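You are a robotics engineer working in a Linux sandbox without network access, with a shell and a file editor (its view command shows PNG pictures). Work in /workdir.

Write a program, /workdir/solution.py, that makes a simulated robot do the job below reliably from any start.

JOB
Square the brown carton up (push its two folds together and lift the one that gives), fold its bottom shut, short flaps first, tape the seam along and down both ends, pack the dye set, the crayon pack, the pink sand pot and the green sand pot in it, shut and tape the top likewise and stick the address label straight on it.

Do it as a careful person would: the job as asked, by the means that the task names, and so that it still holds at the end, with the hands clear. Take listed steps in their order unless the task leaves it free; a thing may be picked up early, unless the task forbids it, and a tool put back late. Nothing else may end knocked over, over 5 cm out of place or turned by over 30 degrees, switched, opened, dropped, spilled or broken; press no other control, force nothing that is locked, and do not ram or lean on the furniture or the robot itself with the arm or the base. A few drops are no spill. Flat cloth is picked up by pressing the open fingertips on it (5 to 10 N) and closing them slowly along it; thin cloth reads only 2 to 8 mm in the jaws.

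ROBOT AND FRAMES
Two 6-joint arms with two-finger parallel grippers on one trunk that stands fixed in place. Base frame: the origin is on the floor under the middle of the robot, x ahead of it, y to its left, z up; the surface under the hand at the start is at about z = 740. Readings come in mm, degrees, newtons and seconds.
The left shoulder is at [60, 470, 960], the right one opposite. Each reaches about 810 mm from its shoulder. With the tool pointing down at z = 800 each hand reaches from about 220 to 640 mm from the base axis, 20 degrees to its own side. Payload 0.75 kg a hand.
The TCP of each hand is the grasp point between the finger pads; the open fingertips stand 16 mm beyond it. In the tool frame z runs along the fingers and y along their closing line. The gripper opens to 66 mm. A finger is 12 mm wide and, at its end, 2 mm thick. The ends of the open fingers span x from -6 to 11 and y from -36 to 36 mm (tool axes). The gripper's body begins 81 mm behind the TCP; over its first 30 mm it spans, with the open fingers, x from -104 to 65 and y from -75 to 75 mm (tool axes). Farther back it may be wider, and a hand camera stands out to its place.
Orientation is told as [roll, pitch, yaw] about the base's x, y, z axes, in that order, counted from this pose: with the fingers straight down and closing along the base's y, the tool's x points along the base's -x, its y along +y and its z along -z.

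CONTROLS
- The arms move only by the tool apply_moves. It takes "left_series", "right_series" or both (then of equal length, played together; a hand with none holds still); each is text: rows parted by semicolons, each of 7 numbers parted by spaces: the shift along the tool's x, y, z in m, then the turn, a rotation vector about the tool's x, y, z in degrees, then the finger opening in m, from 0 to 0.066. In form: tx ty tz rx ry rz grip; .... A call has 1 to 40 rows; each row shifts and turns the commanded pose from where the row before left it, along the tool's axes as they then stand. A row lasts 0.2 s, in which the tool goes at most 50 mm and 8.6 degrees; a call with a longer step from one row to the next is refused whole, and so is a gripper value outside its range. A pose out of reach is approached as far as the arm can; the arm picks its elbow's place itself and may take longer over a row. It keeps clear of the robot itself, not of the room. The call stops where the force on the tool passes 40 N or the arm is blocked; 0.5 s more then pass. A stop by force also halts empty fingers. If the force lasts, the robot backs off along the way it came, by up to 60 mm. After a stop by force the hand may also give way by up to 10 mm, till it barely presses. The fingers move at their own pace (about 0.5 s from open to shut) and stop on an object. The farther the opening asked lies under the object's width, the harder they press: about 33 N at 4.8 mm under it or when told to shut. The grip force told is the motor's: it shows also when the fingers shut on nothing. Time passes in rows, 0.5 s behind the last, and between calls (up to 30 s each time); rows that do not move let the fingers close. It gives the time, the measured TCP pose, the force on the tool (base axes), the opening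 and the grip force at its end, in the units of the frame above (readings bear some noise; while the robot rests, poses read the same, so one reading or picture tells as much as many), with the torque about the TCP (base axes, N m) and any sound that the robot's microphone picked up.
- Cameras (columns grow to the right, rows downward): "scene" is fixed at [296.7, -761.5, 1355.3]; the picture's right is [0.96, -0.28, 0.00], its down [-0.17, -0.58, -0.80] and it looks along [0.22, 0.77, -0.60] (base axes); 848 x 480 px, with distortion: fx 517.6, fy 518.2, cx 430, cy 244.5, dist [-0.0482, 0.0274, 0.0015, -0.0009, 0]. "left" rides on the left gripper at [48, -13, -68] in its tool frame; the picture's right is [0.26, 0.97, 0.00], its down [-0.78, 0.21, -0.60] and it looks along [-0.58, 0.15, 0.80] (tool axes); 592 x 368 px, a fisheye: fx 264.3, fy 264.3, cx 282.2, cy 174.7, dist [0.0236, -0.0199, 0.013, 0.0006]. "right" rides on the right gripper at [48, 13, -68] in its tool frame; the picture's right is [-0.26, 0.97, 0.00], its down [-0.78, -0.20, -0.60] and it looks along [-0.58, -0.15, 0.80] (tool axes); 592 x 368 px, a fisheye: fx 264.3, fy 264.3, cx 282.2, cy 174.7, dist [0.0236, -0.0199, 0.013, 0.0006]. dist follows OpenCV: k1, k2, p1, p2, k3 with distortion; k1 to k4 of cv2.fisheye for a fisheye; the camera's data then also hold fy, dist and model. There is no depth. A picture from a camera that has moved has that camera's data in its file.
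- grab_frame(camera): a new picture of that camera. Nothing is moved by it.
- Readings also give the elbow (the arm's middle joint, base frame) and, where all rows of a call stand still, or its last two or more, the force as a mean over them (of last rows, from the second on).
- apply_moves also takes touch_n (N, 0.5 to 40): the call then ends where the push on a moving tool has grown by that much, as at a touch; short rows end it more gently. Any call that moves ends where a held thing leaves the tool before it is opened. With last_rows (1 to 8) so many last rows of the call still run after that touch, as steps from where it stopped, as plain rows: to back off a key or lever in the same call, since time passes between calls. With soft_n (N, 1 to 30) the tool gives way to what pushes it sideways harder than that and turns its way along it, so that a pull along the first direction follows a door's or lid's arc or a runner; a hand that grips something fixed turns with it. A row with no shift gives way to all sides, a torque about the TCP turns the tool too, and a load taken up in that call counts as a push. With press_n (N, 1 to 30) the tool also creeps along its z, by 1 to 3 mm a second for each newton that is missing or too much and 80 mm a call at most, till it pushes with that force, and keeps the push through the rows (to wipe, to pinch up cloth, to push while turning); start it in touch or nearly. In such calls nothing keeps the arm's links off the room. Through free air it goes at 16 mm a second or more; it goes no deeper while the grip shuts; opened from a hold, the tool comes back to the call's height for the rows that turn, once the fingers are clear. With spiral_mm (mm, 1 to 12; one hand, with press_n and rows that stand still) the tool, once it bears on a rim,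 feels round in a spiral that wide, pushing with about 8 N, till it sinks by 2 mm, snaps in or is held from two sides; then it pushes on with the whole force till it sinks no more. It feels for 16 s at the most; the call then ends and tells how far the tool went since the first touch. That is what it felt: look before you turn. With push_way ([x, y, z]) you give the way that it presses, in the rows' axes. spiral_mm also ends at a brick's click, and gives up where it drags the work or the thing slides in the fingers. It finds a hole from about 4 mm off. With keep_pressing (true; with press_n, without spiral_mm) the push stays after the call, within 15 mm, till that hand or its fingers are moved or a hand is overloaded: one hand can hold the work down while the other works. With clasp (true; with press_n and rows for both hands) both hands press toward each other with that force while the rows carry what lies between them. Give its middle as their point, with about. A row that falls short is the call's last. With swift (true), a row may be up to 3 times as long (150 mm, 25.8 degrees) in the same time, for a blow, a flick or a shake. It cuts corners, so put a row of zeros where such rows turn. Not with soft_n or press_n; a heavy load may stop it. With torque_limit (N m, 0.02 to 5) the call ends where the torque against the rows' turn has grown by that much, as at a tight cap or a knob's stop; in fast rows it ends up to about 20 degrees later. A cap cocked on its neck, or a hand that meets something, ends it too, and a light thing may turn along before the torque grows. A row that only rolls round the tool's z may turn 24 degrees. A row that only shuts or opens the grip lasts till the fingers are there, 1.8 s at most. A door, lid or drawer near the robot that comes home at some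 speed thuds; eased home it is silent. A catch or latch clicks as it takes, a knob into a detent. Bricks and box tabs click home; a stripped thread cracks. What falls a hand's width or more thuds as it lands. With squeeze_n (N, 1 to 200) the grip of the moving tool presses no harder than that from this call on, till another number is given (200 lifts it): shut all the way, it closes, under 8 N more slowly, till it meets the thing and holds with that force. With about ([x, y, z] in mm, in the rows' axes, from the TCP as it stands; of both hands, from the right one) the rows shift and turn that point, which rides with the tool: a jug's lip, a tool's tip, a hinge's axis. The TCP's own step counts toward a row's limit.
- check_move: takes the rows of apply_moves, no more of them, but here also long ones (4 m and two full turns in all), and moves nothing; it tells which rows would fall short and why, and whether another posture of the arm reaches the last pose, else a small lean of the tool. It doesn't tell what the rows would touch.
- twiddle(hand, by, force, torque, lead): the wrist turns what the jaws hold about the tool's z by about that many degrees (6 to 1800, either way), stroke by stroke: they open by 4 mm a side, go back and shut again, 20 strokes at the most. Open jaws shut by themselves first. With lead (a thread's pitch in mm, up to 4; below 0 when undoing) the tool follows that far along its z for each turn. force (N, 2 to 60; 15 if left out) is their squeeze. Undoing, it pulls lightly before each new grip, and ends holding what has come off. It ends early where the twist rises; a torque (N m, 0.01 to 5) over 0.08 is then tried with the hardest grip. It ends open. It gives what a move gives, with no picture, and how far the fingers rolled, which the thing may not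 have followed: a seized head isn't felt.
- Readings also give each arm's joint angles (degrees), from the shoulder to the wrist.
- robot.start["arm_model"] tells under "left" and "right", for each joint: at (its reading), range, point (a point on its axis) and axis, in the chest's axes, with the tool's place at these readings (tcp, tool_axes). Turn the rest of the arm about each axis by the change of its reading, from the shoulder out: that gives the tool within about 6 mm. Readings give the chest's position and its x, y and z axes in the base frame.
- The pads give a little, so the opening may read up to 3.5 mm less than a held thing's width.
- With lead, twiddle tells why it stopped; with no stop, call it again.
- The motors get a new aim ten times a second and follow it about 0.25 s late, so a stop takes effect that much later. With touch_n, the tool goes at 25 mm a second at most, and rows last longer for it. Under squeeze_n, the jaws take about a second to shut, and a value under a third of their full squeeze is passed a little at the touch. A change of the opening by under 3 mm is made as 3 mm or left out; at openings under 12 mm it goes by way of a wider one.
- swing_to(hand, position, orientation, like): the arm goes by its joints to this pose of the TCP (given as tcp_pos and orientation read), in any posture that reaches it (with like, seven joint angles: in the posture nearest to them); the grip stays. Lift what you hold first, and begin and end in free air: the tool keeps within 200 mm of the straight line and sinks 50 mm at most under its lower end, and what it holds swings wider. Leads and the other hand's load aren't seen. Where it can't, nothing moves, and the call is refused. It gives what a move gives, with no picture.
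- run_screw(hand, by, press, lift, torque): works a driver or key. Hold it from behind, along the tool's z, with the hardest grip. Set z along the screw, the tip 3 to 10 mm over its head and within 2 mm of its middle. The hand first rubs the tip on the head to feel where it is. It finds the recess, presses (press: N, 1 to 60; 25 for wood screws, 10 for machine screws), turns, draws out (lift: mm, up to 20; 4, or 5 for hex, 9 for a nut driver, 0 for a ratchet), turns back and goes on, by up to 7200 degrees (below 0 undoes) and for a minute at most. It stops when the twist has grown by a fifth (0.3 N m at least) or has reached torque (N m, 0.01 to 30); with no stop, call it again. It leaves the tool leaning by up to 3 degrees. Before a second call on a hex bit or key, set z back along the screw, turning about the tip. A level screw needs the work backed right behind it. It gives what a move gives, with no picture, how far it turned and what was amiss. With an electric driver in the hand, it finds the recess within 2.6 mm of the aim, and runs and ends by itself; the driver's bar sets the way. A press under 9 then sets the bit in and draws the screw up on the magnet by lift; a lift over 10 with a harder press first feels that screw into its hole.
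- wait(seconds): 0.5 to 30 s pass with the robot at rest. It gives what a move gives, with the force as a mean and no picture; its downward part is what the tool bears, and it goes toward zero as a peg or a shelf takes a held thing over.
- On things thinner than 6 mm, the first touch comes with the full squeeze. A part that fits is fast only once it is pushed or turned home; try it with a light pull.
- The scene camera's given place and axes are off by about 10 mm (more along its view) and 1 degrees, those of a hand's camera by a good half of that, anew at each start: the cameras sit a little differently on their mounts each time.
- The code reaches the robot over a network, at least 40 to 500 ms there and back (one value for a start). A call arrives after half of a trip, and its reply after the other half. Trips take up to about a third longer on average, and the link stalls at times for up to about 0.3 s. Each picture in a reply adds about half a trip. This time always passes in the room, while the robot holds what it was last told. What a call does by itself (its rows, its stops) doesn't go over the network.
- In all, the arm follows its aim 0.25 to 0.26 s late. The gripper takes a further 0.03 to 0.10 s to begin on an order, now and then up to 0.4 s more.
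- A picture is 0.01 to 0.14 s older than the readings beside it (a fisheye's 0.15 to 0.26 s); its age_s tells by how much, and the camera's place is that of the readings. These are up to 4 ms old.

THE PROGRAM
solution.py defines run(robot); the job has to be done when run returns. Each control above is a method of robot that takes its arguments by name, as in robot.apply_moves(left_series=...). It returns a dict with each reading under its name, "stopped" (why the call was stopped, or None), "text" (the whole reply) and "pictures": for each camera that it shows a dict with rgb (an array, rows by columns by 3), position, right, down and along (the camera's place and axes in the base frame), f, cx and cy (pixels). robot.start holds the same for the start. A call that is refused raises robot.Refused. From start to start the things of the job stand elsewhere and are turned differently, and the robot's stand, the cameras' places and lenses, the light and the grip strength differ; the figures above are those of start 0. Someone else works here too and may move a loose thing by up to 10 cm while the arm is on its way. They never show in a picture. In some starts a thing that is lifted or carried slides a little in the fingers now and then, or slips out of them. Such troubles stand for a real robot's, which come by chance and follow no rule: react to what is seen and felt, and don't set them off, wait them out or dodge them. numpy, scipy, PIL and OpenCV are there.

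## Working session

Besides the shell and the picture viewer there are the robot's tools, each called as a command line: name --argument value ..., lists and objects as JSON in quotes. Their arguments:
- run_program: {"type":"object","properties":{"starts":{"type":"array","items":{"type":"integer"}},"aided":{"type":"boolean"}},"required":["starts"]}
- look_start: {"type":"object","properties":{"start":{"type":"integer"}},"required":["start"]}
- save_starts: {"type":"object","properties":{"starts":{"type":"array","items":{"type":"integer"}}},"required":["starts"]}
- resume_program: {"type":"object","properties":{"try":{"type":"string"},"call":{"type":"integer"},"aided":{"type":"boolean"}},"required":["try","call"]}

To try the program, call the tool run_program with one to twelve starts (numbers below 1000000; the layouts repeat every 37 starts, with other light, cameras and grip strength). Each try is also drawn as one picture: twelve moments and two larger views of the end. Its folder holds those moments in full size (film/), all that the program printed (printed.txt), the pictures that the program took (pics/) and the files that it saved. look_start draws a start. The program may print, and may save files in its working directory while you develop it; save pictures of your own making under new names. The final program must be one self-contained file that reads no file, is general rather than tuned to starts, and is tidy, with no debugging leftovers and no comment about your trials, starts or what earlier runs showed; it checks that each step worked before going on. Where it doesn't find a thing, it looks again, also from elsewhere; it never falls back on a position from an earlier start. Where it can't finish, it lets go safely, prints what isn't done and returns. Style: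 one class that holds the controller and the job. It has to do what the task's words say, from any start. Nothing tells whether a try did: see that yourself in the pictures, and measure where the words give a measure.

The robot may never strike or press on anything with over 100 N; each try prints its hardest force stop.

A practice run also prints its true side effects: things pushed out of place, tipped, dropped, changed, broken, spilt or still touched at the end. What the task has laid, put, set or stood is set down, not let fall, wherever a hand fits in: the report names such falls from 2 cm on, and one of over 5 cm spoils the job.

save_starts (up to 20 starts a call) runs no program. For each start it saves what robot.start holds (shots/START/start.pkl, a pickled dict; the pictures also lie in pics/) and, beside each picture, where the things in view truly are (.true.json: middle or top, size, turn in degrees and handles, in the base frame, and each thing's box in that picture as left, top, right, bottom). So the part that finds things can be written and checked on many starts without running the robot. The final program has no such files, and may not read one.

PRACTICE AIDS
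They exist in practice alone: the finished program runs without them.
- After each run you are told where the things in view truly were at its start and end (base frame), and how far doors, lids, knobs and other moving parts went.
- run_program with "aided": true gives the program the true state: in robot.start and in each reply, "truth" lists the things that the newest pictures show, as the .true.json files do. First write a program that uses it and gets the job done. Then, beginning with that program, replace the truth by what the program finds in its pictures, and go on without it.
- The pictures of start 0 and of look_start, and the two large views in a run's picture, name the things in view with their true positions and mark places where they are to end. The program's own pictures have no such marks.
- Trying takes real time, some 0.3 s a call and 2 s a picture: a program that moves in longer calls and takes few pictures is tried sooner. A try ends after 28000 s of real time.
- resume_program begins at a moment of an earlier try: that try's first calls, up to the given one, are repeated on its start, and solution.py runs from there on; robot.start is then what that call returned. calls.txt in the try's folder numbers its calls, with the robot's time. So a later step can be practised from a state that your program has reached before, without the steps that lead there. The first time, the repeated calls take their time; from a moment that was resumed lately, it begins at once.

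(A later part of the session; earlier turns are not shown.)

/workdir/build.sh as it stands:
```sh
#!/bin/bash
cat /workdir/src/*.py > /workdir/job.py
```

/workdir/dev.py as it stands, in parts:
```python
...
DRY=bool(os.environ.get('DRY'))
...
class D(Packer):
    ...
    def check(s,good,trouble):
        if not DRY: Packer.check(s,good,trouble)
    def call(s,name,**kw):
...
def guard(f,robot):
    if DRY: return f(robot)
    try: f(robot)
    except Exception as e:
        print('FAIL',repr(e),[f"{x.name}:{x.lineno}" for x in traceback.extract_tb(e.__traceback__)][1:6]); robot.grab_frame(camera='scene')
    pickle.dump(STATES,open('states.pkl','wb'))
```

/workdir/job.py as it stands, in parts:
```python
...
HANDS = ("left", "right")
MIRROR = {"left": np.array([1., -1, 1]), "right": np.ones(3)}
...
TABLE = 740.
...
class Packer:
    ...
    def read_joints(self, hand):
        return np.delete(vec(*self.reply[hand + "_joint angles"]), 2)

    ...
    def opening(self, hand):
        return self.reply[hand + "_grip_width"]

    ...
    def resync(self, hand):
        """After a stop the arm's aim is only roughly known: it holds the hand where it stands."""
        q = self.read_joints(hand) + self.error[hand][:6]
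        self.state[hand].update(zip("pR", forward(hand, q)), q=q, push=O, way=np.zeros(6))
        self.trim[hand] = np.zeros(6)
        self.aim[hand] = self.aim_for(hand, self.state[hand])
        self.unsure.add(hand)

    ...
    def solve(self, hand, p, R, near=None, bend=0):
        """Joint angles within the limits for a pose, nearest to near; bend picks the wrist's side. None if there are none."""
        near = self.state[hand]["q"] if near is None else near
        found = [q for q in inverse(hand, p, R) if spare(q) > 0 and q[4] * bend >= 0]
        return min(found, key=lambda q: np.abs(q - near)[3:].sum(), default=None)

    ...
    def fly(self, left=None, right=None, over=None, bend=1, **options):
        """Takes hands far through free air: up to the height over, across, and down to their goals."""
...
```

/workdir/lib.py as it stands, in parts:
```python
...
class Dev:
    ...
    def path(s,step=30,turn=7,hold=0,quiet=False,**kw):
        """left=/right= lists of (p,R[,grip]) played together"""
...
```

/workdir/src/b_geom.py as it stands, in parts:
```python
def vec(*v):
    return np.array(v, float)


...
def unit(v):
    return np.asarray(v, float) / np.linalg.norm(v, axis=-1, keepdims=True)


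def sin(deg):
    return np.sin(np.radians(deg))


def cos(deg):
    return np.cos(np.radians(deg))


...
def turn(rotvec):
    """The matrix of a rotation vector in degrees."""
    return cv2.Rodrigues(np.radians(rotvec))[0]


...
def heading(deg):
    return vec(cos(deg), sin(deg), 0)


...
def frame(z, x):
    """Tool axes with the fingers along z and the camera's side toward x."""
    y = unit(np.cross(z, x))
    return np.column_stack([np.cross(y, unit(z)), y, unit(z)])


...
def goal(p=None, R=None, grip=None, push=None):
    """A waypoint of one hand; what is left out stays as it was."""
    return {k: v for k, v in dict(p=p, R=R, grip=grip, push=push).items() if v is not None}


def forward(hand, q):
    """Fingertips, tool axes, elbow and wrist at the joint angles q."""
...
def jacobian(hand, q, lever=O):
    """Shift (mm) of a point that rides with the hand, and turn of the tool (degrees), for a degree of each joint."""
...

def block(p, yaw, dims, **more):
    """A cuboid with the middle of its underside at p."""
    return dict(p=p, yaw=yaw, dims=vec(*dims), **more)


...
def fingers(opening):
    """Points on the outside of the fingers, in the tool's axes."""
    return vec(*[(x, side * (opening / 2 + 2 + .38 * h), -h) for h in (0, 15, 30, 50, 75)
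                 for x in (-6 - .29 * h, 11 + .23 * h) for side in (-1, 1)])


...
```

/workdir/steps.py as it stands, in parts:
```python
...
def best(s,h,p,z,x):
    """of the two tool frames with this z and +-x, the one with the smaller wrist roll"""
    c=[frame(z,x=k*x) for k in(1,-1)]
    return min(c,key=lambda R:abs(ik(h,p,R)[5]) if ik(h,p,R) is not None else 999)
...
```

View /workdir/v/a.png

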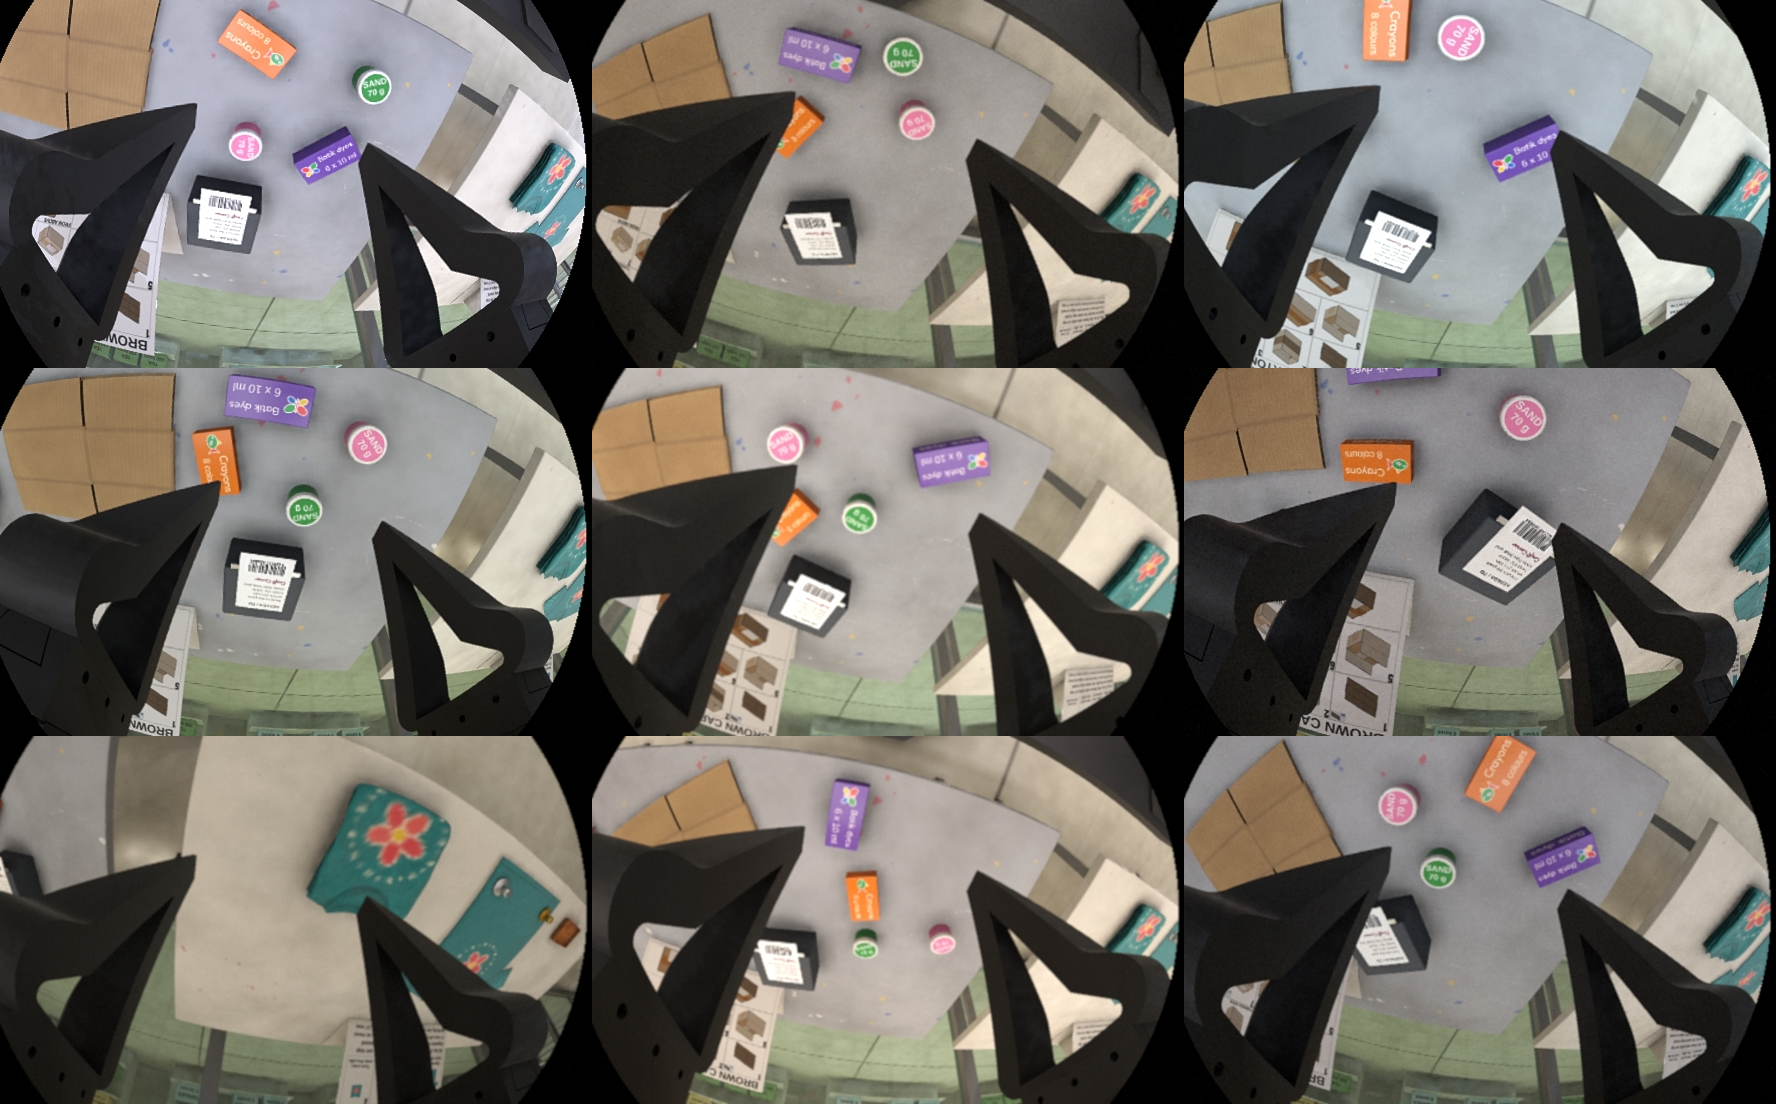

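```bash
cd /workdir; cat > src/e_sight.py <<'E'

    # ------------------------------------------------------------------ cameras

    def look(self, hand):
        """Takes a picture with a resting hand's camera."""
        picture = self.call("grab_frame", camera=hand)["pictures"][hand]
        q = self.read_joints(hand)
        p, R = forward(hand, q)[:2]
        axes = np.column_stack([picture[k] for k in ("right", "down", "along")])
        return dict(picture, hand=hand, q=q, opening=self.opening(hand), mount=(R.T @ (picture["position"] - p), R.T @ axes))

    def camera(self, view):
        """The calibrated place and axes of the camera that took a picture."""
        error = self.error[view["hand"]]
        p, R = forward(view["hand"], view["q"] + error[:6] + view.get("play", 0))[:2]
        return p + R @ (view["mount"][0] + error[6:9]), R @ turn(error[9:]) @ view["mount"][1]

    def facing(self, p, target, side):
        """A waypoint at p from which the camera, on the side with that bearing, sees target between the open fingers."""
        return goal(p, frame(target - p, heading(side)) @ turn(18 * Y), 66)

    def survey(self):
        """Circles both hands over the table and photographs it from many postures."""
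        views = []
        for k, (angle, side) in enumerate(zip(range(0, 360, 45), (50, -30, 20, -70, -10, 40, -55, 80))):
            goals = []
            for hand, y, aim in (("left", 200, 110), ("right", -320, -300)):
                m = -MIRROR[hand][1]
                p = vec(385 + 75 * cos(angle), y + m * 150 * sin(angle), 950 + 110 * (k % 2))
                goals.append(self.facing(p, vec(440, aim + m * 60 * sin(angle), TABLE), 180 + m * side))
            self.fly(*goals, over=None if k else 1000, hold=2)
            views += map(self.look, HANDS)
        return views

    def matches(self, views):
        """The sight lines, in the cameras' axes, of the spots that two pictures have in common, and those pictures' numbers."""
        sift, spots, found = cv2.SIFT_create(1200, contrastThreshold=.02), [], []
        for view in views:
            grey = cv2.cvtColor(view["rgb"], cv2.COLOR_RGB2GRAY)
            lit = cv2.blur(grey, (9, 9)) > .4 * np.percentile(grey, 75)
            points, marks = sift.detectAndCompute(grey, cv2.erode(np.uint8(lit), np.ones((5, 5))))
            lines = sight_lines(view, vec(*[k.pt for k in points]) - .25)
            origin, axes = self.camera(view)
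            spots.append((origin, lines, lines @ axes.T, np.sqrt(marks / marks.sum(1, keepdims=True))))
        for i, (origin_i, own_i, lines_i, marks_i) in enumerate(spots):
            for j, (origin_j, own_j, lines_j, marks_j) in enumerate(spots[:i]):
                base = unit(origin_j - origin_i)
                possible = (abs(unit(np.cross(lines_i, base)) @ lines_j.T) < .2) & ((lines_i @ base)[:, None] > lines_j @ base - .1)
                unlike = np.sqrt(np.maximum(2 - 2 * possible * (marks_i @ marks_j.T), 0))
                best, (first, second) = unlike.argmin(1), np.partition(unlike, 1, axis=1)[:, :2].T
                good = (first < np.minimum(.72 * second, .45)) & (unlike.argmin(0)[best] == np.arange(len(best)))
                found.append((own_i[good], own_j[best[good]], np.tile([i, j], (good.sum(), 1))))
        return [np.vstack(column) for column in zip(*found)]

    def calibrate(self, views):
        """Finds the joints' offsets and the cameras' mounts with which the sight lines of all pictures meet."""
        def miss(a, b, base):
            na, nb = np.cross(base, a), np.cross(base, b)
            return views[0]["f"] * (na * b).sum(1) / np.sqrt((na ** 2 + nb ** 2).sum(1))

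        own_a, own_b, pairs = self.matches(views)
        n, e = len(views), 1e-4
        x, effect = np.zeros(24 + 6 * n), np.zeros((6 * n, 24 + 6 * n))
        prior = 1 / np.r_[[1.5, 1, 1, 2.5, 2.5, 2.5, 5, 5, 5, .5, .5, .5] * 2, [.2] * 6 * n] ** 2
        for i, view in enumerate(views):
            rows, k = slice(6 * i, 6 * i + 6), 12 * HANDS.index(view["hand"])
            effect[rows, k:k + 6] = effect[rows, 24 + 6 * i:30 + 6 * i] = jacobian(view["hand"], view["q"], view["mount"][0])
            effect[rows, k + 6:k + 12] = np.kron(np.eye(2), forward(view["hand"], view["q"])[1])
        cells = np.repeat(np.arange(len(pairs)), 12), (6 * pairs[:, :, None] + np.arange(6)).ravel()
        for scale in (20, 15, 10, 7, 5, 4, 3, 2, 1.5, 1, 1, 1, 1, 1):
            origins, axes = (np.array(v)[pairs] for v in zip(*map(self.camera, views)))
            a, b = np.einsum("nij,nj->ni", axes[:, 0], own_a), np.einsum("nij,nj->ni", axes[:, 1], own_b)
            base = origins[:, 1] - origins[:, 0]
            off = miss(a, b, base)
            shift, turn_a, turn_b = (np.column_stack([(miss(*nudged(e * d)) - off) / e for d in np.eye(3)]) for nudged in (
                lambda d: (a, b, base + d), lambda d: (a @ turn(d).T, b, base), lambda d: (a, b @ turn(d).T, base)))
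            weight = 1 / (1 + (off / scale) ** 2) / scale
            J = sparse.csr_matrix(((np.hstack([-shift, turn_a, shift, turn_b]) * weight[:, None]).ravel(), cells), (len(off), 6 * n))
            x -= np.linalg.solve(effect.T @ (J.T @ J @ effect) + np.diag(prior), effect.T @ (J.T @ (weight * off)) + prior * x)
            self.error = dict(zip(HANDS, x[:24].reshape(2, 12).copy()))
            for view, play in zip(views, x[24:].reshape(n, 6).copy()):
                view["play"] = play
        for hand in HANDS:
            self.resync(hand)
        self.check(np.mean(abs(off) < 1.5) > .5, "the pictures of the table don't agree")
E
python3 - <<'E'
s=open('/workdir/src/b_geom.py').read()
s=s.replace('''def block(p,''','''def bend_of(view, angle):
    """The factor by which a fisheye stretches an angle (radians) off its axis."""
    return 1 + sum(k * angle ** (2 * i + 2) for i, k in enumerate(view["dist"]))


def pixels(view, lines):
    """Where sight lines, in the camera's axes, lie in its picture."""
    out = np.hypot(lines[..., 0], lines[..., 1]) + 1e-9
    angle = np.arctan2(out, lines[..., 2])
    return lines[..., :2] * (view["f"] * angle * bend_of(view, np.minimum(angle, 1.3)) / out)[..., None] + (view["cx"], view["cy"])


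def sight_lines(view, points):
    flat = (points - (view["cx"], view["cy"])) / view["f"]
    angle = out = np.hypot(*flat.T) + 1e-9
    for _ in range(8):
        angle = out / bend_of(view, angle)
    return np.column_stack([flat * (np.sin(angle) / out)[:, None], np.cos(angle)])


def block(p,''')
open('/workdir/src/b_geom.py','w').write(s)
E
cat > solution.py <<'E'
import sys; sys.path.insert(0,'/workdir')
from dev import *
def job(robot):
    s=D(robot); V=s.survey()
    if not DRY:
        pickle.dump((V,s.T),open('survey.pkl','wb')); t=time.process_time(); s.calibrate(V); print(s.error,time.process_time()-t)
def run(robot): guard(job,robot)
E
Q=1 python3 dry.py 9; for i in $(seq 0 36); do python3 dry.py $i 2>&1 | grep -v "dry ok"; done
```

```text
   survey:443 1 [40  4 93  0 83 40] [ 56  35  45   0 101  55]
   survey:443 12 [17 28 77 40 84 55] [10 24 79 22 91 58]
   survey:443 13 [ 13  18  66  21 107 -14] [  3  15  68   7 111 -26]
   survey:443 9 [ -5   6 114  45  78 -10] [-19   5 109  30  83 -11]
   survey:443 15 [ 31 -18 107   1  77 -40] [ 14 -24 112  -6  81 -56]
   survey:443 10 [ 44 -10 122   8  45  32] [ 36 -18 129  -8  58  30]
   survey:443 8 [51  9 77  7 78 90] [43 -2 90  0 86 83]
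   survey:443 16 HANDS NEAR -10 HANDS NEAR -20 HANDS NEAR 0 [ 57  52  27 -12 111  -1] [ 53  36  61 -22 107   1]
   survey:443 21 HANDS NEAR -10 HANDS NEAR 0 [ 37  28  50  19  90 119] [ 29  18  63  10  96 111]
   survey:443 16 HANDS NEAR -10 HANDS NEAR -20 HANDS NEAR 0 [ 57  52  27 -12 111  -1] [ 53  36  61 -22 107   1]
   survey:443 21 HANDS NEAR -10 HANDS NEAR 0 [ 37  28  50  19  90 119] [ 29  18  63  10  96 111]
   survey:443 16 HANDS NEAR -10 HANDS NEAR -20 HANDS NEAR 0 [ 57  52  27 -12 111  -1] [ 53  36  61 -22 107   1]
   survey:443 21 HANDS NEAR -10 HANDS NEAR 0 [ 37  28  50  19  90 119] [ 29  18  63  10  96 111]
   survey:443 16 HANDS NEAR -10 HANDS NEAR -20 HANDS NEAR 0 [ 57  52  27 -12 111  -1] [ 53  36  61 -22 107   1]
   survey:443 21 HANDS NEAR -10 HANDS NEAR 0 [ 37  28  50  19  90 119] [ 29  18  63  10  96 111]
   survey:443 16 HANDS NEAR -10 HANDS NEAR -20 HANDS NEAR 0 [ 57  52  27 -12 111  -1] [ 53  36  61 -22 107   1]
   survey:443 21 HANDS NEAR -10 HANDS NEAR 0 [ 37  28  50  19  90 119] [ 29  18  63  10  96 111]
   survey:443 16 HANDS NEAR -10 HANDS NEAR -20 HANDS NEAR 0 [ 57  52  27 -12 111  -1] [ 53  36  61 -22 107   1]
   survey:443 21 HANDS NEAR -10 HANDS NEAR 0 [ 37  28  50  19  90 119] [ 29  18  63  10  96 111]
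   survey:443 16 HANDS NEAR -10 HANDS NEAR -20 HANDS NEAR 0 [ 57  52  27 -12 111  -1] [ 53  36  61 -22 107   1]
   survey:443 21 HANDS NEAR -10 HANDS NEAR 0 [ 37  28  50  19  90 119] [ 29  18  63  10  96 111]
   survey:443 16 HANDS NEAR -10 HANDS NEAR -20 HANDS NEAR 0 [ 57  52  27 -12 111  -1] [ 53  36  61 -22 107   1]
   survey:443 21 HANDS NEAR -10 HANDS NEAR 0 [ 37  28  50  19  90 119] [ 29  18  63  10  96 111]
   survey:443 16 HANDS NEAR -10 HANDS NEAR -20 HANDS NEAR 0 [ 57  52  27 -12 111  -1] [ 53  36  61 -22 107   1]
   survey:443 21 HANDS NEAR -10 HANDS NEAR 0 [ 37  28  50  19  90 119] [ 29  18  63  10  96 111]
   survey:443 16 HANDS NEAR -10 HANDS NEAR -20 HANDS NEAR 0 [ 57  52  27 -12 111  -1] [ 53  36  61 -22 107   1]
   survey:443 21 HANDS NEAR -10 HANDS NEAR 0 [ 37  28  50  19  90 119] [ 29  18  63  10  96 111]
   survey:443 16 HANDS NEAR -10 HANDS NEAR -20 HANDS NEAR 0 [ 57  52  27 -12 111  -1] [ 53  36  61 -22 107   1]
   survey:443 21 HANDS NEAR -10 HANDS NEAR 0 [ 37  28  50  19  90 119] [ 29  18  63  10  96 111]
   survey:443 16 HANDS NEAR -10 HANDS NEAR -20 HANDS NEAR 0 [ 57  52  27 -12 111  -1] [ 53  36  61 -22 107   1]
   survey:443 21 HANDS NEAR -10 HANDS NEAR 0 [ 37  28  50  19  90 119] [ 29  18  63  10  96 111]
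   survey:443 16 HANDS NEAR -10 HANDS NEAR -20 HANDS NEAR 0 [ 57  52  27 -12 111  -1] [ 53  36  61 -22 107   1]
   survey:443 21 HANDS NEAR -10 HANDS NEAR 0 [ 37  28  50  19  90 119] [ 29  18  63  10  96 111]
   survey:443 16 HANDS NEAR -10 HANDS NEAR -20 HANDS NEAR 0 [ 57  52  27 -12 111  -1] [ 53  36  61 -22 107   1]
   survey:443 21 HANDS NEAR -10 HANDS NEAR 0 [ 37  28  50  19  90 119] [ 29  18  63  10  96 111]
   survey:443 16 HANDS NEAR -10 HANDS NEAR -20 HANDS NEAR 0 [ 57  52  27 -12 111  -1] [ 53  36  61 -22 107   1]
   survey:443 21 HANDS NEAR -10 HANDS NEAR 0 [ 37  28  50  19  90 119] [ 29  18  63  10  96 111]
   survey:443 16 HANDS NEAR -10 HANDS NEAR -20 HANDS NEAR 0 [ 57  52  27 -12 111  -1] [ 53  36  61 -22 107   1]
   survey:443 21 HANDS NEAR -10 HANDS NEAR 0 [ 37  28  50  19  90 119] [ 29  18  63  10  96 111]
   survey:443 16 HANDS NEAR -10 HANDS NEAR -20 HANDS NEAR 0 [ 57  52  27 -12 111  -1] [ 53  36  61 -22 107   1]
   survey:443 21 HANDS NEAR -10 HANDS NEAR 0 [ 37  28  50  19  90 119] [ 29  18  63  10  96 111]
   survey:443 16 HANDS NEAR -10 HANDS NEAR -20 HANDS NEAR 0 [ 57  52  27 -12 111  -1] [ 53  36  61 -22 107   1]
   survey:443 21 HANDS NEAR -10 HANDS NEAR 0 [ 37  28  50  19  90 119] [ 29  18  63  10  96 111]
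   survey:443 16 HANDS NEAR -10 HANDS NEAR -20 HANDS NEAR 0 [ 57  52  27 -12 111  -1] [ 53  36  61 -22 107   1]
   survey:443 21 HANDS NEAR -10 HANDS NEAR 0 [ 37  28  50  19  90 119] [ 29  18  63  10  96 111]
   survey:443 16 HANDS NEAR -10 HANDS NEAR -20 HANDS NEAR 0 [ 57  52  27 -12 111  -1] [ 53  36  61 -22 107   1]
   survey:443 21 HANDS NEAR -10 HANDS NEAR 0 [ 37  28  50  19  90 119] [ 29  18  63  10  96 111]
   survey:443 16 HANDS NEAR -10 HANDS NEAR -20 HANDS NEAR 0 [ 57  52  27 -12 111  -1] [ 53  36  61 -22 107   1]
   survey:443 21 HANDS NEAR -10 HANDS NEAR 0 [ 37  28  50  19  90 119] [ 29  18  63  10  96 111]
   survey:443 16 HANDS NEAR -10 HANDS NEAR -20 HANDS NEAR 0 [ 57  52  27 -12 111  -1] [ 53  36  61 -22 107   1]
   survey:443 21 HANDS NEAR -10 HANDS NEAR 0 [ 37  28  50  19  90 119] [ 29  18  63  10  96 111]
   survey:443 16 HANDS NEAR -10 HANDS NEAR -20 HANDS NEAR 0 [ 57  52  27 -12 111  -1] [ 53  36  61 -22 107   1]
   survey:443 21 HANDS NEAR -10 HANDS NEAR 0 [ 37  28  50  19  90 119] [ 29  18  63  10  96 111]
   survey:443 16 HANDS NEAR -10 HANDS NEAR -20 HANDS NEAR 0 [ 57  52  27 -12 111  -1] [ 53  36  61 -22 107   1]
   survey:443 21 HANDS NEAR -10 HANDS NEAR 0 [ 37  28  50  19  90 119] [ 29  18  63  10  96 111]
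   survey:443 16 HANDS NEAR -10 HANDS NEAR -20 HANDS NEAR 0 [ 57  52  27 -12 111  -1] [ 53  36  61 -22 107   1]
   survey:443 21 HANDS NEAR -10 HANDS NEAR 0 [ 37  28  50  19  90 119] [ 29  18  63  10  96 111]
   survey:443 16 HANDS NEAR -10 HANDS NEAR -20 HANDS NEAR 0 [ 57  52  27 -12 111  -1] [ 53  36  61 -22 107   1]
   survey:443 21 HANDS NEAR -10 HANDS NEAR 0 [ 37  28  50  19  90 119] [ 29  18  63  10  96 111]
   survey:443 16 HANDS NEAR -10 HANDS NEAR -20 HANDS NEAR 0 [ 57  52  27 -12 111  -1] [ 53  36  61 -22 107   1]
   survey:443 21 HANDS NEAR -10 HANDS NEAR 0 [ 37  28  50  19  90 119] [ 29  18  63  10  96 111]
   survey:443 16 HANDS NEAR -10 HANDS NEAR -20 HANDS NEAR 0 [ 57  52  27 -12 111  -1] [ 53  36  61 -22 107   1]
   survey:443 21 HANDS NEAR -10 HANDS NEAR 0 [ 37  28  50  19  90 119] [ 29  18  63  10  96 111]
   survey:443 16 HANDS NEAR -10 HANDS NEAR -20 HANDS NEAR 0 [ 57  52  27 -12 111  -1] [ 53  36  61 -22 107   1]
   survey:443 21 HANDS NEAR -10 HANDS NEAR 0 [ 37  28  50  19  90 119] [ 29  18  63  10  96 111]
   survey:443 16 HANDS NEAR -10 HANDS NEAR -20 HANDS NEAR 0 [ 57  52  27 -12 111  -1] [ 53  36  61 -22 107   1]
   survey:443 21 HANDS NEAR -10 HANDS NEAR 0 [ 37  28  50  19  90 119] [ 29  18  63  10  96 111]
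   survey:443 16 HANDS NEAR -10 HANDS NEAR -20 HANDS NEAR 0 [ 57  52  27 -12 111  -1] [ 53  36  61 -22 107   1]
   survey:443 21 HANDS NEAR -10 HANDS NEAR 0 [ 37  28  50  19  90 119] [ 29  18  63  10  96 111]
   survey:443 16 HANDS NEAR -10 HANDS NEAR -20 HANDS NEAR 0 [ 57  52  27 -12 111  -1] [ 53  36  61 -22 107   1]
   survey:443 21 HANDS NEAR -10 HANDS NEAR 0 [ 37  28  50  19  90 119] [ 29  18  63  10  96 111]
   survey:443 16 HANDS NEAR -10 HANDS NEAR -20 HANDS NEAR 0 [ 57  52  27 -12 111  -1] [ 53  36  61 -22 107   1]
   survey:443 21 HANDS NEAR -10 HANDS NEAR 0 [ 37  28  50  19  90 119] [ 29  18  63  10  96 111]
   survey:443 16 HANDS NEAR -10 HANDS NEAR -20 HANDS NEAR 0 [ 57  52  27 -12 111  -1] [ 53  36  61 -22 107   1]
   survey:443 21 HANDS NEAR -10 HANDS NEAR 0 [ 37  28  50  19  90 119] [ 29  18  63  10  96 111]
   survey:443 16 HANDS NEAR -10 HANDS NEAR -20 HANDS NEAR 0 [ 57  52  27 -12 111  -1] [ 53  36  61 -22 107   1]
   survey:443 21 HANDS NEAR -10 HANDS NEAR 0 [ 37  28  50  19  90 119] [ 29  18  63  10  96 111]
   survey:443 16 HANDS NEAR -10 HANDS NEAR -20 HANDS NEAR 0 [ 57  52  27 -12 111  -1] [ 53  36  61 -22 107   1]
   survey:443 21 HANDS NEAR -10 HANDS NEAR 0 [ 37  28  50  19  90 119] [ 29  18  63  10  96 111]
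   survey:443 16 HANDS NEAR -10 HANDS NEAR -20 HANDS NEAR 0 [ 57  52  27 -12 111  -1] [ 53  36  61 -22 107   1]
   survey:443 21 HANDS NEAR -10 HANDS NEAR 0 [ 37  28  50  19  90 119] [ 29  18  63  10  96 111]
   survey:443 16 HANDS NEAR -10 HANDS NEAR -20 HANDS NEAR 0 [ 57  52  27 -12 111  -1] [ 53  36  61 -22 107   1]
   survey:443 21 HANDS NEAR -10 HANDS NEAR 0 [ 37  28  50  19  90 119] [ 29  18  63  10  96 111]dry ok, time 33.4
```

```bash
cd /workdir; python3 - <<'E'
s=open('/workdir/src/e_sight.py').read()
i=s.index("        views = []\n        for k, (angle"); j=s.index("            views += map")
s=s[:i]+'''        views = []
        for k, side in enumerate((50, -30, 20, -70, -10, 40, -55, 70)):
            out = vec(70 * cos(45 * k), 140 * sin(45 * k), 110 * (k % 2))
            self.fly(self.facing(vec(380, 200, 950) + out, vec(450, 110 + out[1] / 2, TABLE), 180 + side),
                     self.facing(vec(380, -300, 950) + out, vec(450, -280 + out[1] / 2, TABLE), 180 - side),
                     over=None if k else 1000, hold=2)
'''+s[j:]
open('/workdir/src/e_sight.py','w').write(s)
E
Q=1 python3 dry.py 9; for i in $(seq 0 36); do python3 dry.py $i 2>&1 | grep -v "dry ok"; done | cut -c1-40 | sort | uniq -c | head
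```

```text
   survey:439 1 [40  4 93  0 83 40] [ 56  35  45   0 101  55]
   survey:439 12 [18 23 85 40 77 52] [13 19 86 21 83 58]
FAIL the right hand can't reach [ 429. -201. 1060.] ['run:7', 'guard:105', 'job:4', 'survey:439']
     37 FAIL the right hand can't reach [ 429. -dry ok, time 6.6000000000000005
```

```bash
cd /workdir; sed -i 's/140 \* sin(45 \* k), 110 \* (k % 2))/140 * sin(45 * k), 90 * (k % 2))/; s/vec(380, 200, 950)/vec(360, 200, 945)/; s/vec(380, -300, 950)/vec(360, -300, 945)/' src/e_sight.py; Q=1 python3 dry.py 9; for i in $(seq 0 36); do python3 dry.py $i 2>&1 | grep -v "dry ok"; done | cut -c1-40 | sort | uniq -c | head
```

```text
   survey:439 1 [40  4 93  0 83 40] [ 56  35  45   0 101  55]
   survey:439 12 [20 17 95 40 68 48] [14 12 96 21 74 57]
   survey:439 14 [ 16   7  85  18  92 -14] [ 40  30  50  -6 116  10]
   survey:439 8 [ -3  -4 126  47  67 -11] [ 51  17  87 -10  78  72]
   survey:439 16 [ 39 -24 118  -7  68 -31] [ 62   7  88 -27  97  -5]
   survey:439 11 [ 51 -14 129  -3  38  46] [ 47 -21 133 -17  54  45]
   survey:439 9 [55  1 94  2 63 94] [ -5 -28 123  26  77  29]
   survey:439 15 [ 61  33  62 -17  87   7] [  1 -16 128   9  56 -59]
   survey:439 20 [ 39  17  73  19  74 104] [-6 -2 99 30 86 58]dry ok, time 33.6
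```

run_program --starts '[0,1,2,3,4,5,6,7,8,9,10,11]' --aided true

```text
start 0: the program ran to its end; ended at 41 s after 27 calls; force stops 0; side effects: none; picture: runs/077_start0/film.png
truly, at the start (base frame, mm): brown carton middle [464.0, -141.0, 742.0], turned -104.0 degrees; dye set middle [428.0, 112.0, 756.0], turned 67.0 degrees; brown carton inside top [423.0, -131.0, 818.0], turned -104.0 degrees; crayon pack middle [457.0, 285.0, 751.0], turned -161.0 degrees; sand pot middle [350.0, 237.0, 759.0], turned 131.0 degrees; sand pot middle [535.0, 89.0, 759.0], turned -62.0 degrees; address label middle [578.0, 244.0, 815.0], turned -103.0 degrees; label feeder middle [603.0, 237.0, 777.0], turned -103.0 degrees; brown carton left bottom flap middle [392.0, -87.0, 748.0], turned to 0.0 degrees (shut 90.0, open 0.0); brown carton front bottom flap middle [380.0, -121.0, 742.0], turned to 0.0 degrees (shut 90.0, open 0.0); brown carton back bottom flap middle [344.0, -266.0, 751.0], turned to 0.0 degrees (shut 90.0, open 0.0); brown carton left wall middle [472.0, -107.0, 748.0], turned to 2.0 degrees (shut 90.0, open 0.0); brown carton right bottom flap middle [340.0, -301.0, 744.0], turned to -0.0 degrees (shut 90.0, open 0.0); brown carton back wall middle [428.0, -287.0, 751.0], turned to 178.0 degrees (shut 90.0, open 0.0); brown carton right wall middle [420.0, -321.0, 744.0], turned to 2.0 degrees (shut 90.0, open 0.0); brown carton left top flap middle [552.0, -127.0, 748.0], turned to 0.0 degrees (shut 90.0, open 0.0)
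truly, at the end (base frame, mm): brown carton middle [464.0, -141.0, 742.0], turned -104.0 degrees; dye set middle [428.0, 112.0, 756.0], turned 67.0 degrees; brown carton inside top [423.0, -131.0, 818.0], turned -104.0 degrees; crayon pack middle [457.0, 285.0, 751.0], turned -161.0 degrees; sand pot middle [350.0, 237.0, 759.0], turned 131.0 degrees; sand pot middle [535.0, 89.0, 759.0], turned -62.0 degrees; address label middle [578.0, 244.0, 815.0], turned -103.0 degrees; brown carton right wall middle [420.0, -321.0, 744.0], turned to 2.0 degrees (shut 90.0, open 0.0); brown carton back wall middle [428.0, -287.0, 751.0], turned to 178.0 degrees (shut 90.0, open 0.0); brown carton right top flap middle [500.0, -340.0, 744.0], turned to -0.0 degrees (shut 90.0, open 0.0); brown carton right bottom flap middle [340.0, -301.0, 744.0], turned to -0.0 degrees (shut 90.0, open 0.0); red tape gun middle [494.0, -546.0, 769.0], turned 10.0 degrees; brown carton back top flap middle [512.0, -307.0, 751.0], turned to 0.0 degrees (shut 90.0, open 0.0); brown carton back bottom flap middle [344.0, -266.0, 751.0], turned to 0.0 degrees (shut 90.0, open 0.0); label feeder middle [603.0, 237.0, 777.0], turned -103.0 degrees; brown carton left bottom flap middle [392.0, -87.0, 748.0], turned to 0.0 degrees (shut 90.0, open 0.0)
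truly, parts that move: brown carton left bottom flap turns from 90 (shut) to 0 (open) degrees: 0 at the start, 0 to 0 on the way, 0 at the end; brown carton front bottom flap turns from 90 (shut) to 0 (open) degrees: 0 at the start, 0 to 0 on the way, 0 at the end; brown carton back bottom flap turns from 90 (shut) to 0 (open) degrees: 0 at the start, 0 to 0 on the way, 0 at the end; brown carton left wall turns from 90 (shut) to 0 (open) degrees: 2 at the start, 2 to 2 on the way, 2 at the end; brown carton right bottom flap turns from 90 (shut) to 0 (open) degrees: -0 at the start, -0 to -0 on the way, -0 at the end; brown carton back wall turns from 90 (shut) to 0 (open) degrees: 178 at the start, 178 to 178 on the way, 178 at the end; brown carton right wall turns from 90 (shut) to 0 (open) degrees: 2 at the start, 2 to 2 on the way, 2 at the end; brown carton left top flap turns from 90 (shut) to 0 (open) degrees: 0 at the start, 0 to 0 on the way, 0 at the end

start 1: the program ran to its end; ended at 33 s after 27 calls; force stops 0; side effects: none; picture: runs/077_start1/film.png
truly, at the start (base frame, mm): brown carton middle [412.0, -152.0, 742.0], turned -95.0 degrees; dye set middle [480.0, 259.0, 756.0], turned 137.0 degrees; brown carton inside top [370.0, -149.0, 818.0], turned -95.0 degrees; crayon pack middle [339.0, 110.0, 751.0], turned -112.0 degrees; sand pot middle [483.0, 127.0, 759.0], turned 9.0 degrees; sand pot middle [347.0, 278.0, 759.0], turned 121.0 degrees; address label middle [601.0, 114.0, 815.0], turned -89.0 degrees; brown carton back wall middle [400.0, -302.0, 751.0], turned to 178.0 degrees (shut 90.0, open 0.0); brown carton left wall middle [415.0, -117.0, 748.0], turned to 2.0 degrees (shut 90.0, open 0.0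); brown carton front top flap middle [498.0, -159.0, 742.0], turned to 0.0 degrees (shut 90.0, open 0.0); brown carton front bottom flap middle [326.0, -145.0, 742.0], turned to 0.0 degrees (shut 90.0, open 0.0); brown carton left top flap middle [497.0, -124.0, 748.0], turned to 0.0 degrees (shut 90.0, open 0.0); brown carton back top flap middle [486.0, -309.0, 751.0], turned to 0.0 degrees (shut 90.0, open 0.0); brown carton left bottom flap middle [333.0, -111.0, 748.0], turned to 0.0 degrees (shut 90.0, open 0.0); brown carton back bottom flap middle [314.0, -295.0, 751.0], turned to 0.0 degrees (shut 90.0, open 0.0); leaflet middle [760.0, -188.0, 873.0], turned -81.0 degrees
truly, at the end (base frame, mm): brown carton middle [412.0, -152.0, 742.0], turned -95.0 degrees; dye set middle [480.0, 259.0, 756.0], turned 137.0 degrees; brown carton inside top [370.0, -149.0, 818.0], turned -95.0 degrees; crayon pack middle [339.0, 110.0, 751.0], turned -112.0 degrees; sand pot middle [483.0, 127.0, 759.0], turned 9.0 degrees; sand pot middle [347.0, 278.0, 759.0], turned 121.0 degrees; address label middle [601.0, 114.0, 815.0], turned -89.0 degrees; red tape gun middle [444.0, -546.0, 769.0], turned 10.0 degrees; brown carton back wall middle [400.0, -302.0, 751.0], turned to 178.0 degrees (shut 90.0, open 0.0); brown carton back top flap middle [486.0, -309.0, 751.0], turned to 0.0 degrees (shut 90.0, open 0.0); brown carton back bottom flap middle [314.0, -295.0, 751.0], turned to 0.0 degrees (shut 90.0, open 0.0); label feeder middle [627.0, 115.0, 777.0], turned -89.0 degrees; brown carton left wall middle [415.0, -117.0, 748.0], turned to 2.0 degrees (shut 90.0, open 0.0); brown carton left bottom flap middle [333.0, -111.0, 748.0], turned to 0.0 degrees (shut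 90.0, open 0.0); brown carton left top flap middle [497.0, -124.0, 748.0], turned to 0.0 degrees (shut 90.0, open 0.0); brown carton front bottom flap middle [326.0, -145.0, 742.0], turned to 0.0 degrees (shut 90.0, open 0.0)
truly, parts that move: brown carton back wall turns from 90 (shut) to 0 (open) degrees: 178 at the start, 178 to 178 on the way, 178 at the end; brown carton left wall turns from 90 (shut) to 0 (open) degrees: 2 at the start, 2 to 2 on the way, 2 at the end; brown carton front top flap turns from 90 (shut) to 0 (open) degrees: 0 at the start, 0 to 0 on the way, 0 at the end; brown carton front bottom flap turns from 90 (shut) to 0 (open) degrees: 0 at the start, 0 to 0 on the way, 0 at the end; brown carton left top flap turns from 90 (shut) to 0 (open) degrees: 0 at the start, 0 to 0 on the way, 0 at the end; brown carton back top flap turns from 90 (shut) to 0 (open) degrees: 0 at the start, 0 to 0 on the way, 0 at the end; brown carton left bottom flap turns from 90 (shut) to 0 (open) degrees: 0 at the start, 0 to 0 on the way, 0 at the end; brown carton back bottom flap turns from 90 (shut) to 0 (open) degrees: 0 at the start, 0 to 0 on the way, 0 at the end

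start 2: the program ran to its end; ended at 33 s after 27 calls; force stops 0; side effects: none; picture: runs/077_start2/film.png
truly, at the start (base frame, mm): dye set middle [570.0, -16.0, 756.0], turned 3.0 degrees; brown carton inside top [415.0, -183.0, 818.0], turned -110.0 degrees; crayon pack middle [441.0, 72.0, 751.0], turned 169.0 degrees; sand pot middle [358.0, 229.0, 759.0], turned -61.0 degrees; sand pot middle [319.0, 110.0, 759.0], turned -34.0 degrees; address label middle [555.0, 90.0, 815.0], turned -90.0 degrees; brown carton left bottom flap middle [389.0, -136.0, 748.0], turned to 0.0 degrees (shut 90.0, open 0.0); brown carton front bottom flap middle [374.0, -168.0, 742.0], turned to 0.0 degrees (shut 90.0, open 0.0); brown carton back bottom flap middle [324.0, -309.0, 751.0], turned to 0.0 degrees (shut 90.0, open 0.0); brown carton left wall middle [467.0, -164.0, 748.0], turned to 2.0 degrees (shut 90.0, open 0.0); brown carton right bottom flap middle [315.0, -344.0, 744.0], turned to -0.0 degrees (shut 90.0, open 0.0); brown carton back wall middle [405.0, -338.0, 751.0], turned to 178.0 degrees (shut 90.0, open 0.0); brown carton right wall middle [393.0, -371.0, 744.0], turned to 2.0 degrees (shut 90.0, open 0.0); brown carton left top flap middle [545.0, -191.0, 748.0], turned to 0.0 degrees (shut 90.0, open 0.0); brown carton front top flap middle [536.0, -226.0, 742.0], turned to 0.0 degrees (shut 90.0, open 0.0); brown carton back top flap middle [486.0, -367.0, 751.0], turned to 0.0 degrees (shut 90.0, open 0.0)
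truly, at the end (base frame, mm): brown carton middle [455.0, -197.0, 742.0], turned -110.0 degrees; dye set middle [570.0, -16.0, 756.0], turned 3.0 degrees; brown carton inside top [415.0, -183.0, 818.0], turned -110.0 degrees; crayon pack middle [441.0, 72.0, 751.0], turned 169.0 degrees; sand pot middle [358.0, 229.0, 759.0], turned -61.0 degrees; sand pot middle [319.0, 110.0, 759.0], turned -34.0 degrees; address label middle [555.0, 90.0, 815.0], turned -90.0 degrees; brown carton back wall middle [405.0, -338.0, 751.0], turned to 178.0 degrees (shut 90.0, open 0.0); brown carton right wall middle [393.0, -371.0, 744.0], turned to 2.0 degrees (shut 90.0, open 0.0); brown carton back top flap middle [486.0, -367.0, 751.0], turned to 0.0 degrees (shut 90.0, open 0.0); brown carton right top flap middle [471.0, -399.0, 744.0], turned to -0.0 degrees (shut 90.0, open 0.0); brown carton back bottom flap middle [324.0, -309.0, 751.0], turned to 0.0 degrees (shut 90.0, open 0.0); brown carton right bottom flap middle [315.0, -344.0, 744.0], turned to -0.0 degrees (shut 90.0, open 0.0); label feeder middle [581.0, 90.0, 777.0], turned -90.0 degrees; red tape gun middle [444.0, -596.0, 769.0], turned 10.0 degrees; brown carton front top flap middle [536.0, -226.0, 742.0], turned to 0.0 degrees (shut 90.0, open 0.0)
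truly, parts that move: brown carton left bottom flap turns from 90 (shut) to 0 (open) degrees: 0 at the start, 0 to 0 on the way, 0 at the end; brown carton front bottom flap turns from 90 (shut) to 0 (open) degrees: 0 at the start, 0 to 0 on the way, 0 at the end; brown carton back bottom flap turns from 90 (shut) to 0 (open) degrees: 0 at the start, 0 to 0 on the way, 0 at the end; brown carton left wall turns from 90 (shut) to 0 (open) degrees: 2 at the start, 2 to 2 on the way, 2 at the end; brown carton right bottom flap turns from 90 (shut) to 0 (open) degrees: -0 at the start, -0 to -0 on the way, -0 at the end; brown carton back wall turns from 90 (shut) to 0 (open) degrees: 178 at the start, 178 to 178 on the way, 178 at the end; brown carton right wall turns from 90 (shut) to 0 (open) degrees: 2 at the start, 2 to 2 on the way, 2 at the end; brown carton left top flap turns from 90 (shut) to 0 (open) degrees: 0 at the start, 0 to 0 on the way, 0 at the end

start 3: the program ran to its end; ended at 33 s after 27 calls; force stops 0; side effects: none; picture: runs/077_start3/film.png
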